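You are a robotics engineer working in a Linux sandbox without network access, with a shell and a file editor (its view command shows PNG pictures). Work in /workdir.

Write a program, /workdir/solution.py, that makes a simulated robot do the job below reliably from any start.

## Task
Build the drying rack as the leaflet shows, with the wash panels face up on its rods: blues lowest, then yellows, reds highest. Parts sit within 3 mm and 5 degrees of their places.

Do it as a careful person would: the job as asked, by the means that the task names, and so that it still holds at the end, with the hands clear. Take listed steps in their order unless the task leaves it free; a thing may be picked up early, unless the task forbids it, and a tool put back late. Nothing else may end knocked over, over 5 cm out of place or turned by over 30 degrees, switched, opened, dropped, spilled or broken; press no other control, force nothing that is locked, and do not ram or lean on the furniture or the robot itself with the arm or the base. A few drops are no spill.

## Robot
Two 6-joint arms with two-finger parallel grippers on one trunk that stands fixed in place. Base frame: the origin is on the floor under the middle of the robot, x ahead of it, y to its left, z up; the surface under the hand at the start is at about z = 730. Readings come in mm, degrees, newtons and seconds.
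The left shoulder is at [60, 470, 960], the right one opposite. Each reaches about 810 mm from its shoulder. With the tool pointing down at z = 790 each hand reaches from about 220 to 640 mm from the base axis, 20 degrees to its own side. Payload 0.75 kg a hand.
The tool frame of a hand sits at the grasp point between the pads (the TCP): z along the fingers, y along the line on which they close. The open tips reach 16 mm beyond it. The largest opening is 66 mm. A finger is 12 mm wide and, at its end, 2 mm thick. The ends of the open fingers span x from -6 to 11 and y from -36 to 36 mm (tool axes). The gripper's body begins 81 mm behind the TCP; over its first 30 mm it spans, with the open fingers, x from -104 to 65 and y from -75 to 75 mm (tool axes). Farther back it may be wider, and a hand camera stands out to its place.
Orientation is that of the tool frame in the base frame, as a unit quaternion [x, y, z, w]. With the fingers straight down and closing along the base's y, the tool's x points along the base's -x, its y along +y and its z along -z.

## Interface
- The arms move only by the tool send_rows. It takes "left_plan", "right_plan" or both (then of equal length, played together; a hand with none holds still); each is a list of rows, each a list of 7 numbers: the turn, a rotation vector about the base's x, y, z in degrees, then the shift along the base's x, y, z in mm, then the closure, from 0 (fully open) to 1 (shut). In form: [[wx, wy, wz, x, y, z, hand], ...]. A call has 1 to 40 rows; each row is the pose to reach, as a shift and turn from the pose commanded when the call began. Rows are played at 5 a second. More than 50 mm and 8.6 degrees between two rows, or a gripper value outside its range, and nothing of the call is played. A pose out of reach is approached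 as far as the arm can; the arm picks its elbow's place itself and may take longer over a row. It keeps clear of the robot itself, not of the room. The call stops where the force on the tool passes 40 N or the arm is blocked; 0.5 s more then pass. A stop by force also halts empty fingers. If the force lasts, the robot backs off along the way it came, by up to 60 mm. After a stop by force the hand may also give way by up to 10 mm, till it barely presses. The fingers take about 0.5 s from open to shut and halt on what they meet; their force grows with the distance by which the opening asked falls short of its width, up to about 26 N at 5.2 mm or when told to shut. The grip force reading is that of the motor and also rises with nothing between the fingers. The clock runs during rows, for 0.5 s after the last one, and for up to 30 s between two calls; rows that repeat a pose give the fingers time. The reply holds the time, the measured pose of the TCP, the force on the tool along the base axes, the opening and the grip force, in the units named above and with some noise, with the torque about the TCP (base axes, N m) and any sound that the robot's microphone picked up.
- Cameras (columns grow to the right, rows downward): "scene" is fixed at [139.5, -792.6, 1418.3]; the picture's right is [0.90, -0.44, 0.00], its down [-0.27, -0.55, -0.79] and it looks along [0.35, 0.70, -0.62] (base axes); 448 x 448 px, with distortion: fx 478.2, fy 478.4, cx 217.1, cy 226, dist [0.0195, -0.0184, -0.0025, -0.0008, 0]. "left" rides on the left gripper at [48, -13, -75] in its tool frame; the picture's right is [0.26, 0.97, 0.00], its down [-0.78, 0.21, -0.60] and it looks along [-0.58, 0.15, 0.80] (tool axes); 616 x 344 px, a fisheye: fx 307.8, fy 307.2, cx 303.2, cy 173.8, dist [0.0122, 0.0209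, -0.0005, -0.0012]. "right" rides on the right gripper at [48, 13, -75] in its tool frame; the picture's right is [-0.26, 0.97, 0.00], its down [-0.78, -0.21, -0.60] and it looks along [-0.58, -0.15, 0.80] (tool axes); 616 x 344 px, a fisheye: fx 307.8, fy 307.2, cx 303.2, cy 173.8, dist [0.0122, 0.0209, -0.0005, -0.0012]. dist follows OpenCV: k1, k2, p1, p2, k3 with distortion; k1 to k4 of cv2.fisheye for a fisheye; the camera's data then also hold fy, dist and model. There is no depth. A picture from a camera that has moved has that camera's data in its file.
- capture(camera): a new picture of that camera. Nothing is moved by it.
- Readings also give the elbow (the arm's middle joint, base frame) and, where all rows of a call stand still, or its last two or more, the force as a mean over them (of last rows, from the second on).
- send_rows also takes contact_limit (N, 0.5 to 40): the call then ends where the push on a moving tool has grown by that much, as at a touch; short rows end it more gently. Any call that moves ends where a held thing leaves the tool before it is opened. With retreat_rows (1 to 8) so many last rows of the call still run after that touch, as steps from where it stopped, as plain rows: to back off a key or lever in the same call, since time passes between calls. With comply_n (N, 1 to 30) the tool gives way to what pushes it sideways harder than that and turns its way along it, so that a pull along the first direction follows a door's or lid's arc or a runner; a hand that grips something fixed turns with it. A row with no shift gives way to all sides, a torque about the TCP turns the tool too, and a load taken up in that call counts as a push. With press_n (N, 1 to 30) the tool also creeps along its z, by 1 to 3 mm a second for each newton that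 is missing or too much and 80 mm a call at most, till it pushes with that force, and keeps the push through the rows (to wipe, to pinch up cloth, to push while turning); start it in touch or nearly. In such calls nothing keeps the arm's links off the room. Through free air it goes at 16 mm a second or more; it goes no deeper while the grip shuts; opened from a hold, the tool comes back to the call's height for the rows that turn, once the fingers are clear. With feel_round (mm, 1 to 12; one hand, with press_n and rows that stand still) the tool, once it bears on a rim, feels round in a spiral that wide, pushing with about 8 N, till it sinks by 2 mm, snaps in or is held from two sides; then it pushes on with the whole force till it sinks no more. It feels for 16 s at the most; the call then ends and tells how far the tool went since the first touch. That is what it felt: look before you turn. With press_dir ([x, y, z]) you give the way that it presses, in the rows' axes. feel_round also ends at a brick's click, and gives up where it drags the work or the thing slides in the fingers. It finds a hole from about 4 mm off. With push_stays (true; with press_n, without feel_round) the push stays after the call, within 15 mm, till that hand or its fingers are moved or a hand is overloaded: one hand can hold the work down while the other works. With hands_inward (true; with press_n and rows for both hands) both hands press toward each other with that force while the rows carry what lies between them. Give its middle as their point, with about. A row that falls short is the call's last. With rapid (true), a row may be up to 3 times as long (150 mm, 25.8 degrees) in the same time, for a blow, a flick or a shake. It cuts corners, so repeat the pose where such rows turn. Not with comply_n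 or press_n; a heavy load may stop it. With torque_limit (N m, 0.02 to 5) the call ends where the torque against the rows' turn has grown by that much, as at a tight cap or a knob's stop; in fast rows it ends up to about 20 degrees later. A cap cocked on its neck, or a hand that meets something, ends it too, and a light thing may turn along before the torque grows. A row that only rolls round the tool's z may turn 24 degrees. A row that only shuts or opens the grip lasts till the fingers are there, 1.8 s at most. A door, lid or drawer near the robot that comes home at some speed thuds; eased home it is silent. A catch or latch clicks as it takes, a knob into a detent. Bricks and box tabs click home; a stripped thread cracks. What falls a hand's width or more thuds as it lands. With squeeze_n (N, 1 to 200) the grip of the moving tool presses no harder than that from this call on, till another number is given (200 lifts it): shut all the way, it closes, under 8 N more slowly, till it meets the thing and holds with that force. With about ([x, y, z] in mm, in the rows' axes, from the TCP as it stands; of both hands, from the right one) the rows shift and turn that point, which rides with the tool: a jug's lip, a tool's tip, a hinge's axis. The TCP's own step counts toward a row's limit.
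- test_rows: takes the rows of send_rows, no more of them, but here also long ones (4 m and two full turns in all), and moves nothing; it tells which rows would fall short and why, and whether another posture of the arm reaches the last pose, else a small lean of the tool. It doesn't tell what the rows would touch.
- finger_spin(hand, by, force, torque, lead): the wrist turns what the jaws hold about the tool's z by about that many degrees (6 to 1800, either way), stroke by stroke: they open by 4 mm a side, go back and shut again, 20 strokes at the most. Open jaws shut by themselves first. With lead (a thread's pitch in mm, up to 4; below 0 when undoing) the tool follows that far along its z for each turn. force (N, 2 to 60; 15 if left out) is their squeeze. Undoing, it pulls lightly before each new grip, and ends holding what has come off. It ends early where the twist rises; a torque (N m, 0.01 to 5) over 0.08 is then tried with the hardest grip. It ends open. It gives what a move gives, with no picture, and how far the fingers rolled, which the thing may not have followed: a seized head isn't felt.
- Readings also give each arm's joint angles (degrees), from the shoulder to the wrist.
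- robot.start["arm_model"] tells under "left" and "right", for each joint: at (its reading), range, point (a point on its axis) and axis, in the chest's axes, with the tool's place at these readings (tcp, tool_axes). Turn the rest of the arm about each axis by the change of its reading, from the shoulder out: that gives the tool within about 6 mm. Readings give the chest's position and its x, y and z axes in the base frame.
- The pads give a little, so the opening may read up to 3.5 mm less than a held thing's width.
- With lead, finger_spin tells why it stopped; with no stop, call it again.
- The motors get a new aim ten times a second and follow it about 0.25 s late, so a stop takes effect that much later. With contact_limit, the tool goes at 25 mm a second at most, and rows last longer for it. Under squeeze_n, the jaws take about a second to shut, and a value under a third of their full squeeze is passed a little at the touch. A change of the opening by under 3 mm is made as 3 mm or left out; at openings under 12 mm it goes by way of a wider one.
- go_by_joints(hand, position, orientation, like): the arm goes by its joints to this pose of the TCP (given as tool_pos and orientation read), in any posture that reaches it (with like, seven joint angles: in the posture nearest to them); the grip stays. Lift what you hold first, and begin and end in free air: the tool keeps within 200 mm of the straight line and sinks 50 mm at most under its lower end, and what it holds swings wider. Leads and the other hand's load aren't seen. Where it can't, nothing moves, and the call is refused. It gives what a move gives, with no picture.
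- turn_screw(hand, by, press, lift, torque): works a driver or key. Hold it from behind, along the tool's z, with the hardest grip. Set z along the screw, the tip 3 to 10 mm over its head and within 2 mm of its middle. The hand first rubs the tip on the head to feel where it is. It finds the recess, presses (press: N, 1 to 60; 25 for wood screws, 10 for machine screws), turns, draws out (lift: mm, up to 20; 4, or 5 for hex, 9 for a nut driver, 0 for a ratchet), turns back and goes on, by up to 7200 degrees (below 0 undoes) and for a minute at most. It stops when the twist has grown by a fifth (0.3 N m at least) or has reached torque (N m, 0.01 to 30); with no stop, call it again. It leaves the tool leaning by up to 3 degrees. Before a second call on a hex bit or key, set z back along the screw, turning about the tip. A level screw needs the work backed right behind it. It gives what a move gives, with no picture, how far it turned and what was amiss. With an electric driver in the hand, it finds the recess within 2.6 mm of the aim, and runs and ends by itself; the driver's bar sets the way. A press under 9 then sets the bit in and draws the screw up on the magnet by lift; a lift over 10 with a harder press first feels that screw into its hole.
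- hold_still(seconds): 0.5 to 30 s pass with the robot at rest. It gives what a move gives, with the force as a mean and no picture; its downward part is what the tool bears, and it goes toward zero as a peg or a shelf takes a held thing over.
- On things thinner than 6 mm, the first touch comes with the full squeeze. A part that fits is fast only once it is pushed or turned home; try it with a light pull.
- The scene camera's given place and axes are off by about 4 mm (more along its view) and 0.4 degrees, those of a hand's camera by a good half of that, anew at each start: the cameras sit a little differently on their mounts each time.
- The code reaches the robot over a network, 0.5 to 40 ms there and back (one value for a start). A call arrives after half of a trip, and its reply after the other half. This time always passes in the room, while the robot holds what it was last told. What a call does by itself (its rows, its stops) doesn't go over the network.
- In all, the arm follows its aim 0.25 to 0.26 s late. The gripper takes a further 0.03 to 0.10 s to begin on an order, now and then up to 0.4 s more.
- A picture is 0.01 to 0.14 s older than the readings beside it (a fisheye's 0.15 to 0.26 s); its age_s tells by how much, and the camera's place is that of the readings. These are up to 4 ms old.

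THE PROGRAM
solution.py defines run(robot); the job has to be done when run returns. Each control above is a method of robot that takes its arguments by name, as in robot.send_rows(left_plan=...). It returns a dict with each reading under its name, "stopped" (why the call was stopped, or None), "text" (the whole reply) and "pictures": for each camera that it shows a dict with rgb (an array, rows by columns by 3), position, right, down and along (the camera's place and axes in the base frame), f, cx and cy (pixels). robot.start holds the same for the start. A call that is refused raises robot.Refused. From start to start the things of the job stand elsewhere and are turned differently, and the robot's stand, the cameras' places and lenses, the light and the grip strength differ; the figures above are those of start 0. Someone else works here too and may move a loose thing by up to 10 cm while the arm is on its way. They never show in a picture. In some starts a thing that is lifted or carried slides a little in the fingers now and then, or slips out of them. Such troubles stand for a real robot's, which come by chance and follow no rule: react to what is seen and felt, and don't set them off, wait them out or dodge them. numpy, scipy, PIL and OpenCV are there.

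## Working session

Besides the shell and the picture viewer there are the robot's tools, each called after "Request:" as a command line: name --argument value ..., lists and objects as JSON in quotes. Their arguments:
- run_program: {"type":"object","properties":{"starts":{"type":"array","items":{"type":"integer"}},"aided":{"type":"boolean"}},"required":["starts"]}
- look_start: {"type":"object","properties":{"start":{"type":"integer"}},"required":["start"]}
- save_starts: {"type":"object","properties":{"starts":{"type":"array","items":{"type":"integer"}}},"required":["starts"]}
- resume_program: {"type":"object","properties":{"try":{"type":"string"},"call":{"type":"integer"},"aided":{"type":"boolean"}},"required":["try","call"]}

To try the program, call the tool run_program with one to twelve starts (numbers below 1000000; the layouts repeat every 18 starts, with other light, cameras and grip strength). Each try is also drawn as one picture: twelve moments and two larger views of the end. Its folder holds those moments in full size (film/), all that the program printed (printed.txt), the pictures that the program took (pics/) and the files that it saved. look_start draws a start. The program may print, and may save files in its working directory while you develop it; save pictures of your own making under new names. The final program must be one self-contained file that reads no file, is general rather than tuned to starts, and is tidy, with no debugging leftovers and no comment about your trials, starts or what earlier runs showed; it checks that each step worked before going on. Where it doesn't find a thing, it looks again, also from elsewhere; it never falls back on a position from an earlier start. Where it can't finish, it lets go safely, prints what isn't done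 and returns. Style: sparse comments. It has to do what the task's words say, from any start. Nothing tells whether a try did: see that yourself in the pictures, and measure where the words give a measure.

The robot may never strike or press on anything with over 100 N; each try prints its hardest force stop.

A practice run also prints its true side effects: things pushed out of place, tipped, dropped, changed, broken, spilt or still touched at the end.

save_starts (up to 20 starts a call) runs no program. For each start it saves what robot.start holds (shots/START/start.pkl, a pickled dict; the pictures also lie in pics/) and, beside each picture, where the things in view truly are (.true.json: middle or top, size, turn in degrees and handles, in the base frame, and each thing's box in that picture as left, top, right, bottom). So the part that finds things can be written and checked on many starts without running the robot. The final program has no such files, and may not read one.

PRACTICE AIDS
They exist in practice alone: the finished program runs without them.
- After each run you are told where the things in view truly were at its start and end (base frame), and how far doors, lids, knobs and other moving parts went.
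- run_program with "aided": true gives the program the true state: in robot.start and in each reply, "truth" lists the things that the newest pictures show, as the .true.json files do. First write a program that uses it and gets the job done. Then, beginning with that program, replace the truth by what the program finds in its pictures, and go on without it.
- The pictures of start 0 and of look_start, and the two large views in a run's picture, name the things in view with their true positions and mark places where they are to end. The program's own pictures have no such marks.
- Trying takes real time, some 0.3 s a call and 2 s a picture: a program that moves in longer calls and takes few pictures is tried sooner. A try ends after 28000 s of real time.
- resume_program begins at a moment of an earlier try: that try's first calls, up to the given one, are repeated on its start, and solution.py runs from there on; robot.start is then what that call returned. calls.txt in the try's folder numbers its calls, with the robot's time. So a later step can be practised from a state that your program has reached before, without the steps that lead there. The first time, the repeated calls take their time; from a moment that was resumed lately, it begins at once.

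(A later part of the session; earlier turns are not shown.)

```bash
cd /workdir && ls && wc -l s/*.py solution.py
```

```text
e1.py
e10.py
e11.py
e12.py
e13.py
e14.py
e15.py
e16.py
e17.py
e18.py
e19.py
e2.py
e20.py
e21.py
e22.py
e3.py
e4.py
e5.py
e6.py
e7.py
e8.py
e9.py
ed.py
gen.py
last.py
lg.sh
lines.py
mk.py
mont.py
o1.txt
o2.txt
off.py
old
oor.py
out.txt
p025.txt
p028.txt
pic.py
pics
pr.txt
rc.py
rp.py
runs
s
s018
s019
s020
s022
s023
s024
s025
s025b
s026
s027
s028
shots
sm.py
solution.py
src
st
start0
t1.py
t10.py
t11.py
t12.py
t13.py
t14.py
t15.py
t16.py
t17.py
t18.py
t19.py
t2.py
t20.py
t21.py
t22.py
t23.py
t24.py
t25.py
t26.py
t27.py
t28.py
t29.py
t3.py
t30.py
t31.py
t32.py
t33.py
t34.py
t35.py
t36.py
t37.py
t38.py
t39.py
t4.py
t40.py
t41.py
t42.py
t43.py
t44.py
t45.py
t46.py
t47.py
t48.py
t49.py
t5.py
t50.py
t51.py
t52.py
t53.py
t54.py
t55.py
t56.py
t57.py
t58.py
t6.py
t60.py
t61.py
t62.py
t63.py
t64.py
t65.py
t66.py
t67.py
t68.py
t69.py
t7.py
t70.py
t71.py
t72.py
t73.py
t74.py
t75.py
t76.py
t77.py
t78.py
t79.py
t8.py
t80.py
t81.py
t82.py
t83.py
t84.py
t85.py
t86.py
t87.py
t88.py
t89.py
t9.py
t90.py
t91.py
t92.py
t93.py
t94.py
t95.py
t96.py
t_carve.py
t_g.py
t_h.py
t_h2.py
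t_m.py
v
x2.py
x3.py
x4.py
x5.py
    91 s/a_geo.py
    48 s/b_kin.py
   139 s/c_shapes.py
   237 s/d_view.py
   233 s/e_find.py
   140 s/f_arm.py
   203 s/g_plan.py
   221 s/h_table.py
   691 s/i_build.py
  2047 solution.py
  4050 total
```

Request:
resume_program --try "028_start201" --call 79

```text
start 201: the program ran to its end; ended at 370 s after 83 calls; force stops 0; side effects: none; picture: runs/031_start201/film.png
truly, at the start (base frame, mm): notched side middle [625.0, 120.0, 765.0], turned -90.0 degrees; rack rod middle [400.0, 240.0, 754.0], turned -90.0 degrees; ultramarine wash panel middle [464.0, -330.0, 753.0], turned -90.0 degrees; notched side middle [625.0, 168.0, 765.0], turned -90.0 degrees; rack rod middle [440.0, 240.0, 754.0], turned -90.0 degrees; phthalo blue wash panel middle [616.0, -245.0, 753.0], turned -90.0 degrees; notched side middle [625.0, 216.0, 765.0], turned -90.0 degrees; rack rod middle [480.0, 240.0, 754.0], turned -90.0 degrees; gamboge wash panel middle [464.0, -415.0, 753.0], turned -90.0 degrees; notched side middle [625.0, 264.0, 765.0], turned -90.0 degrees; rack rod middle [520.0, 240.0, 754.0], turned -90.0 degrees; lemon yellow wash panel middle [616.0, -330.0, 753.0], turned -90.0 degrees; notched side middle [625.0, 312.0, 765.0], turned -90.0 degrees; rack rod middle [400.0, -45.0, 754.0], turned -90.0 degrees; scarlet wash panel middle [616.0, -415.0, 753.0], turned -90.0 degrees; notched side middle [625.0, 360.0, 765.0], turned -90.0 degrees
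truly, at the end (base frame, mm): notched side middle [605.0, -135.0, 783.0], turned -90.0 degrees; rack rod middle [400.0, 240.0, 754.0], turned -90.0 degrees; ultramarine wash panel middle [464.0, -330.0, 753.0], turned -90.0 degrees; notched side middle [625.0, 168.0, 765.0], turned -90.0 degrees; rack rod middle [440.0, 240.0, 754.0], turned -90.0 degrees; phthalo blue wash panel middle [616.0, -245.0, 753.0], turned -90.0 degrees; notched side middle [625.0, 216.0, 765.0], turned -90.0 degrees; rack rod middle [480.0, 240.0, 754.0], turned -90.0 degrees; gamboge wash panel middle [464.0, -415.0, 753.0], turned -90.0 degrees; notched side middle [625.0, 264.0, 765.0], turned -90.0 degrees; rack rod middle [520.0, 240.0, 754.0], turned -90.0 degrees; lemon yellow wash panel middle [616.0, -330.0, 753.0], turned -90.0 degrees; notched side middle [625.0, 312.0, 765.0], turned -90.0 degrees; rack rod middle [400.0, -45.0, 754.0], turned -90.0 degrees; scarlet wash panel middle [616.0, -415.0, 753.0], turned -90.0 degrees; notched side middle [625.0, 360.0, 765.0], turned -90.0 degrees
test done
Stopped: x. Not in place:
```

```bash
cd /workdir; cat s/g_plan.py; W=150 ./lg.sh 031_start201 0 200 | cut -c1-150 | head -60
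```

```text
# ---------------------------------------------------------------- planning

class Terrain:
    """The height of all that stands on the table, grown by a row of margins."""
    CELL = 2.0
    # Margin beside and above things, and the cost of breaking it.
    MARGINS = np.array([(0, 0, np.inf), (3, 0, 25), (5, 2.5, 4), (10, 5, 1), (16, 5, 0.5), (20, 18, 0.2)])
    TOUCH, SWAY, TRAVEL = 0, 4, 5

    def __init__(self, things):
        height = np.full(((AREA[1] - AREA[0]) / self.CELL).astype(int), TABLE_Z, np.float32)
        boxes = [corners for thing in things for corners in apply(thing.T, thing.shape.corners)]
        for corners in sorted(boxes, key=lambda corners: corners[:, 2].max()):
            cells = np.round(((corners[:, :2] - AREA[0]) / self.CELL - 0.5) * 16).astype(np.int32)
            cv2.fillConvexPoly(height, cv2.convexHull(cells[:, ::-1].copy()), corners[:, 2].max(), shift=4)
        discs = [cv2.getStructuringElement(cv2.MORPH_ELLIPSE, (2 * int(r / self.CELL) + 1,) * 2) for r in self.MARGINS[:, 0]]
        self.maps = np.dstack([cv2.dilate(height, disc) + np.float32(lift) for disc, lift in zip(discs, self.MARGINS[:, 1])])
        self.maps[..., self.TRAVEL] = np.maximum(self.maps[..., self.TRAVEL], MAT_Z + SIDE_HEIGHT + PEG_HEIGHT + 6)

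    def under(self, points):
        cells = np.clip((points[..., :2] - AREA[0]) / self.CELL, 0, np.array(self.maps.shape[:2]) - 1).astype(np.intp)
        return self.maps[cells[..., 0], cells[..., 1]]

    def room(self, T, points):
        """How far the points clear each margin, for each pose."""
        found = [np.zeros((0, len(self.MARGINS)))]
        for start in range(0, len(T), 200):
            at = apply(T[start:start + 200], points)
            found.append((at[..., 2:] - self.under(at)).min(1))
        return np.vstack(found)

    def cost(self, T, points):
        return np.where(self.room(T, points) < 0, self.MARGINS[:, 2], 0).max(1)


class Grasp:
    """A pose of the tool in a part's frame, with the finger tips `bite` past the point of contact."""

    def __init__(self, R, contact, bite, width, opening, cost, seats=True, press=0.0):
        self.pose, self.contact = pose(contact, R) @ pose(Z * bite - TIP), pose(contact)
        self.width, self.opening, self.cost, self.seats, self.press = width, opening, cost, seats, press
        self.leeway = min(1, (opening - width) / 9)


@functools.cache
def grasps(shape):
    """Across the thickness, with an offset and a tilt; also those that turn a fallen part upright."""
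    # Width, height of the contact, bite, offsets, and openings with their costs.
    width, z, deep, offsets, openings = {
        SIDE: (16, 27, 9, (0, 14, -14, 45, -45, -58), {38: 0, 26: 1.5}),
        CAP: (16, 11, 7, (0, 20, -20, 40, -40, -56), {38: 0, 26: 1.5}),
        ROD: (10, 0, 6.5, (0, 25, -25, 50, -50, -85), {28: 0, 19: 3}),
        PANEL: (52, 1.5, 6.5, (0, 14, -14, 49, -49), {WIDE: 0, 60: 2})}[shape]
    turns = grid(offsets, [0], [0], (0, 12, -12, 22, -22, -32, -42), list(openings))
    if shape is PANEL:
        turns = np.vstack([turns, grid([0], [180], [0], [0], list(openings)), grid((0, 28, -28), (0, 180), [180], (0, 36, -42, -52), [WIDE])])
    found = []
    for x, yaw, roll, tilt, opening in turns.tolist():
        R, cost = rot(Z * yaw) @ rot(X * roll) @ rot(Y * tilt) @ DOWN, (x / 25) ** 2 + openings[opening] + yaw / 180
        found.append(Grasp(R, (x, 0, z), deep, width, opening, cost, not roll))
        # What lies flat on the mat is taken with the lowest corners of the tips touching it.
        shallow = (z - shape.low[2] - 0.6 - np.ptp(FINGER[0, 1:3]) / 2 * abs(R[2, 0])) / abs(R[2, 2])
        if shape in STANDS and (abs(x) < 30 or x == offsets[-1]):
            found.append(Grasp(R, (x, 0, z), shallow, width, opening, cost + 5 + abs(tilt) / 8, not roll, 1.0 * (shape is PANEL) + 0.5))
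    if shape is SIDE:
        found += [Grasp(rot(X * roll) @ rot(Z * 90) @ DOWN, (0, 0, 31.5), 4, 45, 50, 7, seats=False)
                  for roll in (0, 25, -25, 38, -38, 45, -45, 52, -52)]
        found += [Grasp(rot(X * roll) @ rot(Y * tilt) @ DOWN, (x, 0, 18), 3, SIDE_HEIGHT, 50, 2 + abs(x) / 20, seats=False)
                  for roll, tilt, x in grid((90, -90), (0, 20, -20, -33, -45), (0, 17, -17))]
    if shape is CAP:
        found += [Grasp(rot(X * roll) @ rot(Y * tilt) @ DOWN, (x, 0, 9), -1.5, 16 if roll == 180 else CAP_HEIGHT, 26, 2 + abs(x) / 12, seats=False)
                  for roll, tilt, x in grid((90, -90, 180), (0, -18, -36), (0, 25, -25, -50))]
    return [grasp for grasp in found if not inside(apply(inv(grasp.pose), shape.skin), HAND, 6).any()]


def inside(points, boxes, margin):
    return ((points[:, None] > boxes[:, 0] - margin) & (points[:, None] < boxes[:, 1] + margin)).all(2).any(1)


@functools.cache
def symmetries(shape):
    yaws, rolls = (0,) if shape is PANEL else (0, 180), (0, 12, -12, 24, -24) if shape is ROD else (0,)
    return np.array([pose(R=rot(Z * yaw) @ rot(X * roll)) for yaw in yaws for roll in rolls])


def awkwardness(arm, T, opening, terrain):
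    """The cost of these tool poses, and of coming straight down to them."""
    cost = np.maximum(arm.strain(T), arm.strain(raised(T, 30)))
    fine = cost < 20
    cost[fine] += terrain.cost(T[fine], hand_points(opening))
    return np.where(fine, cost, np.inf)


def sweeps(part, terrain):
    """The free straight ways to push a part along the ground: the point to push at, the way, its length and the pose at its end."""
    shape, points = part.shape, apply(part.T, part.shape.skin)
    floor = min((TABLE_Z, MAT_Z, MAT_Z + BASE_HEIGHT), key=lambda level: abs(level - points[:, 2].min()))
    if points[:, 2].min() > floor + 4:
        return
    up = max(np.vstack([part.T[:3, 1:3].T, -part.T[:3, 1:3].T]), key=lambda axis: axis[2])
    flat = pose(part.T[:3, 3], rot(angle(up, Z) * unit(np.cross(up, Z))) @ part.T[:3, :3])
    flat = raised(flat, floor - apply(flat, shape.skin)[:, 2].min())
    core = shape.middle + (shape.skin - shape.middle) * np.maximum(1 - 2.5 / (shape.high - shape.middle), 0)
    for turn in grid(range(0, 360, 90), (0, 15, -15)).sum(1):
        way = rot(Z * turn) @ flat[:3, 0]
        ahead, aside = np.array([way, np.cross(Z, way)]) @ (points - part.middle).T
        rear = part.middle * [1, 1, 0] + Z * floor + way * ahead[np.abs(aside) < 6].min()
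        for length in range(10, 160, 10):
            if terrain.room(shifted(part.T, way * length)[None], core)[0, Terrain.TOUCH] < 0:
                break
            end = shifted(flat, way * length)
            if length % 30 == 0 and np.abs(terrain.under(apply(end, core))[:, 0] - floor).max() < 1:
                yield rear, way, length, end


def on_edge(shape, T):
    """The pose from which a cap, or a panel that is to be face up, falls over into T."""
    if shape is CAP:
        return raised(T @ about((0, -8, CAP_HEIGHT * (T[2, 2] < 0.5)), X * 33), 0.7)
    return raised(T @ about(X * PANEL.high, Y * 72), 0.7) if T[2, 2] > 0 else T


class Plan:
    """The cheapest ways to bring a part to its goal: at once, or by way of berths and the other hand.

    With no goal, any berth will do from which the part can be taken again.
    With tipping, the part is let go on one edge, to fall onto its next face.
    """

    def __init__(self, arms, shape, goal, berths, terrain, tipping):
        self.shape, self.terrain = shape, terrain
        self.holds = list(itertools.product(arms, grasps(shape)))
        self.places, penalties = map(np.array, zip(*([] if goal is None else [(goal, 0)]) + berths))
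        self.is_goal = (np.arange(len(penalties)) == 0) & (goal is not None)
        self.own = np.array([grasp.cost + 4 for _, grasp in self.holds])
        # A panel may fall the last few millimetres onto the mat, where the finger tips have no room.
        self.drops = 8.0 * ((self.places[:, 2:3, 3:] < MAT_Z + 4) & (shape is PANEL))
        self.releases = np.array([on_edge(shape, T) if tipping and not final else T for T, final in zip(self.places, self.is_goal)])
        picks = self.costs(self.places, terrain).min(1)
        puts = self.costs(raised(self.releases, self.drops[:, 0]), terrain).min(1) if tipping or self.drops.any() else picks.copy()
        puts[np.ix_(self.is_goal, [not grasp.seats for _, grasp in self.holds])] = np.inf
        aside = penalties + picks.min(1) + 70 * tipping * (self.places[:, 2, 2] < 0.5)
        self.remaining = aside if goal is None or tipping else np.where(self.is_goal, 0, np.inf)
        for _ in range(4):
            ways = puts + self.remaining[:, None]
            self.onward, self.direct = ways.min(0), self.is_goal[ways.argmin(0)]
            self.remaining = np.minimum(self.remaining, (picks + self.own + self.onward).min(1) + penalties)

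    def costs(self, poses, terrain):
        """By pose, symmetry and hold."""
        alike = poses[:, None] @ symmetries(self.shape)
        return np.stack([awkwardness(arm, alike @ grasp.pose, grasp.opening, terrain) for arm, grasp in self.holds], -1)

    def pick(self, part, table, avoid):
        """The cost of the whole way for this part, and the move to begin with."""
        # Beside something tall the hand may lean away from it: a narrow part turns with the closing pads.
        pivot = Z * self.holds[0][1].contact[2, 3]
        leans = np.array([0] if self.shape is PANEL else [0, 12, -12, 22, -22, 32, -32])
        poses = np.array([raised(part.T @ about(pivot, X * lean), abs(lean) / 7) for lean in leans])
        total = self.costs(poses, table.terrain(part)) + self.own + self.onward + [avoid.count(hold) * 4 for hold in self.holds]
        others = Terrain([other for other in table.parts(PANEL) if other is not part])
        for h, (_, grasp) in enumerate(self.holds if self.shape is PANEL else []):
            # The fingers must not close on a second panel that lies under this one.
            total[..., h] += 30 * (others.room(part.T[None] @ grasp.pose, hand_points(grasp.width - 2))[0, Terrain.TOUCH] < 0)
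        total[1:] += np.abs(leans[1:, None, None]) / 3 + [6 if grasp.seats else np.inf for _, grasp in self.holds]
        k, s, h = np.unravel_index(total.argmin(), total.shape)
        symmetry = symmetries(self.shape)[s]
        return total[k, s, h], Move(part, *self.holds[h], symmetry, inv(part.T @ symmetry) @ poses[k] @ symmetry, self.direct[h])

    def put(self, move):
        """The remaining cost for the part in the hand, where it is let go and comes to rest, and whether that is the goal."""
        alike = self.releases[:, None] @ symmetries(self.shape)
        # The planned grasp stands in where the part has shifted in the fingers and just misses every place.
        actual, planned = (awkwardness(move.arm, raised(alike @ grasp, self.drops), move.grasp.opening, self.terrain)
                           for grasp in (inv(move.part.local), move.grasp.pose))
        total = np.minimum(actual, planned + 6) + self.remaining[:, None]
        total[self.is_goal] += 0 if move.grasp.seats else np.inf
        p, s = np.unravel_index(total.argmin(), total.shape)
        return total[p, s], alike[p, s], self.places[p] @ symmetries(self.shape)[s], self.is_goal[p]


class Move:
    """One part's way from a grip to a release."""

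    def __init__(self, part, arm, grasp, symmetry, lean, direct):
        self.part, self.arm, self.grasp, self.symmetry, self.lean, self.direct = part, arm, grasp, symmetry, lean, direct
        self.slot = self.origin = self.held = None
        self.may_put_back, self.alarms = True, 0

    def sag(self, before):
        """How much lower some point of the held part hangs than at an earlier pose in the hand."""
        return ((apply(before, self.part.shape.skin) - apply(self.part.local, self.part.shape.skin)) @ self.arm.T[2, :3]).max()

    def rolled(self):
        """Whether the grip's width tells that a cap lies on another face than it seemed to."""
        return self.part.shape is CAP and (self.arm.opening > 16) != (self.grasp.width > 16)

    def play(self, lengthwise=0.4):
        """The way that the held part may slide down between the pads, and the doubt about its pose."""
        down, lever = unit(-self.arm.T[2, :3] * [1, 0, 1]), self.part.local[:3, 3] - PADS
        return down, np.array([np.r_[shift, 0, 0, 0] for shift in (3 * down, lengthwise * np.cross(Y, down), 0.3 * Y)]
                              + [np.r_[np.radians(np.cross(turn, lever)), turn] for turn in (3 * Y, 0.6 * X, 0.6 * Z)])

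0 plan the left side, 18 mm up inf False left from [601.1 0.1 767.9] grasp [3. 0. 34.5 0. 0. 0.] 38.0
12 seen side False [35.8 44.] [65. 82.] [-1.8 0.2 -0.2 0. -0. 0.8] [598.1 -71.7 767.3]
14 seen side False [10. 47.1] [118. 119.] [-1.2 -4. -0.2 0. -0. -0.2] [598.6 -75.8 767.3]
16 seen side False [13. 57.9] [206. 176.] [-1.6 -4.6 -0.2 -0. 0.2 -0.8] [598.2 -76.4 767.3]
16 search side [599.5 -89.9 767.5]
24 plan the right side, 18 mm up 34.3 False right from [597.5 -98.3 768.] grasp [0. 11. 38.2 -35.2 35.2 84.9] 50
34 plan the right side, 18 mm up 34.6 False right from [597.5 -98.1 767.9] grasp [0. -6.7 42.5 35.2 -35.2 84.9] 50
41 gripped 43.9 [-0. -0.6 -0.4 -0.2 0.1 -0.]
43 to False 14.6 [547.7 -49.7 759.5]
45 to False 14.6 [547.7 -49.7 759.5]
57 placed [547.1 -49.1 777.5]
57 plan the right side, 18 mm up 9.6 True right from [547.1 -49.1 777.5] grasp [-15.4 0. 35. 0. -32. 0.] 38.0
64 gripped 15.2 [1.2 0.5 1.4 0.1 -0.2 -0.2]
74 put [0.4 0. 15.7 -0.2 -0.2 0.2]
81 placed [0.5 -0. -0. 0.1 -0.1 -0.3]
83 cpu 22.8
```

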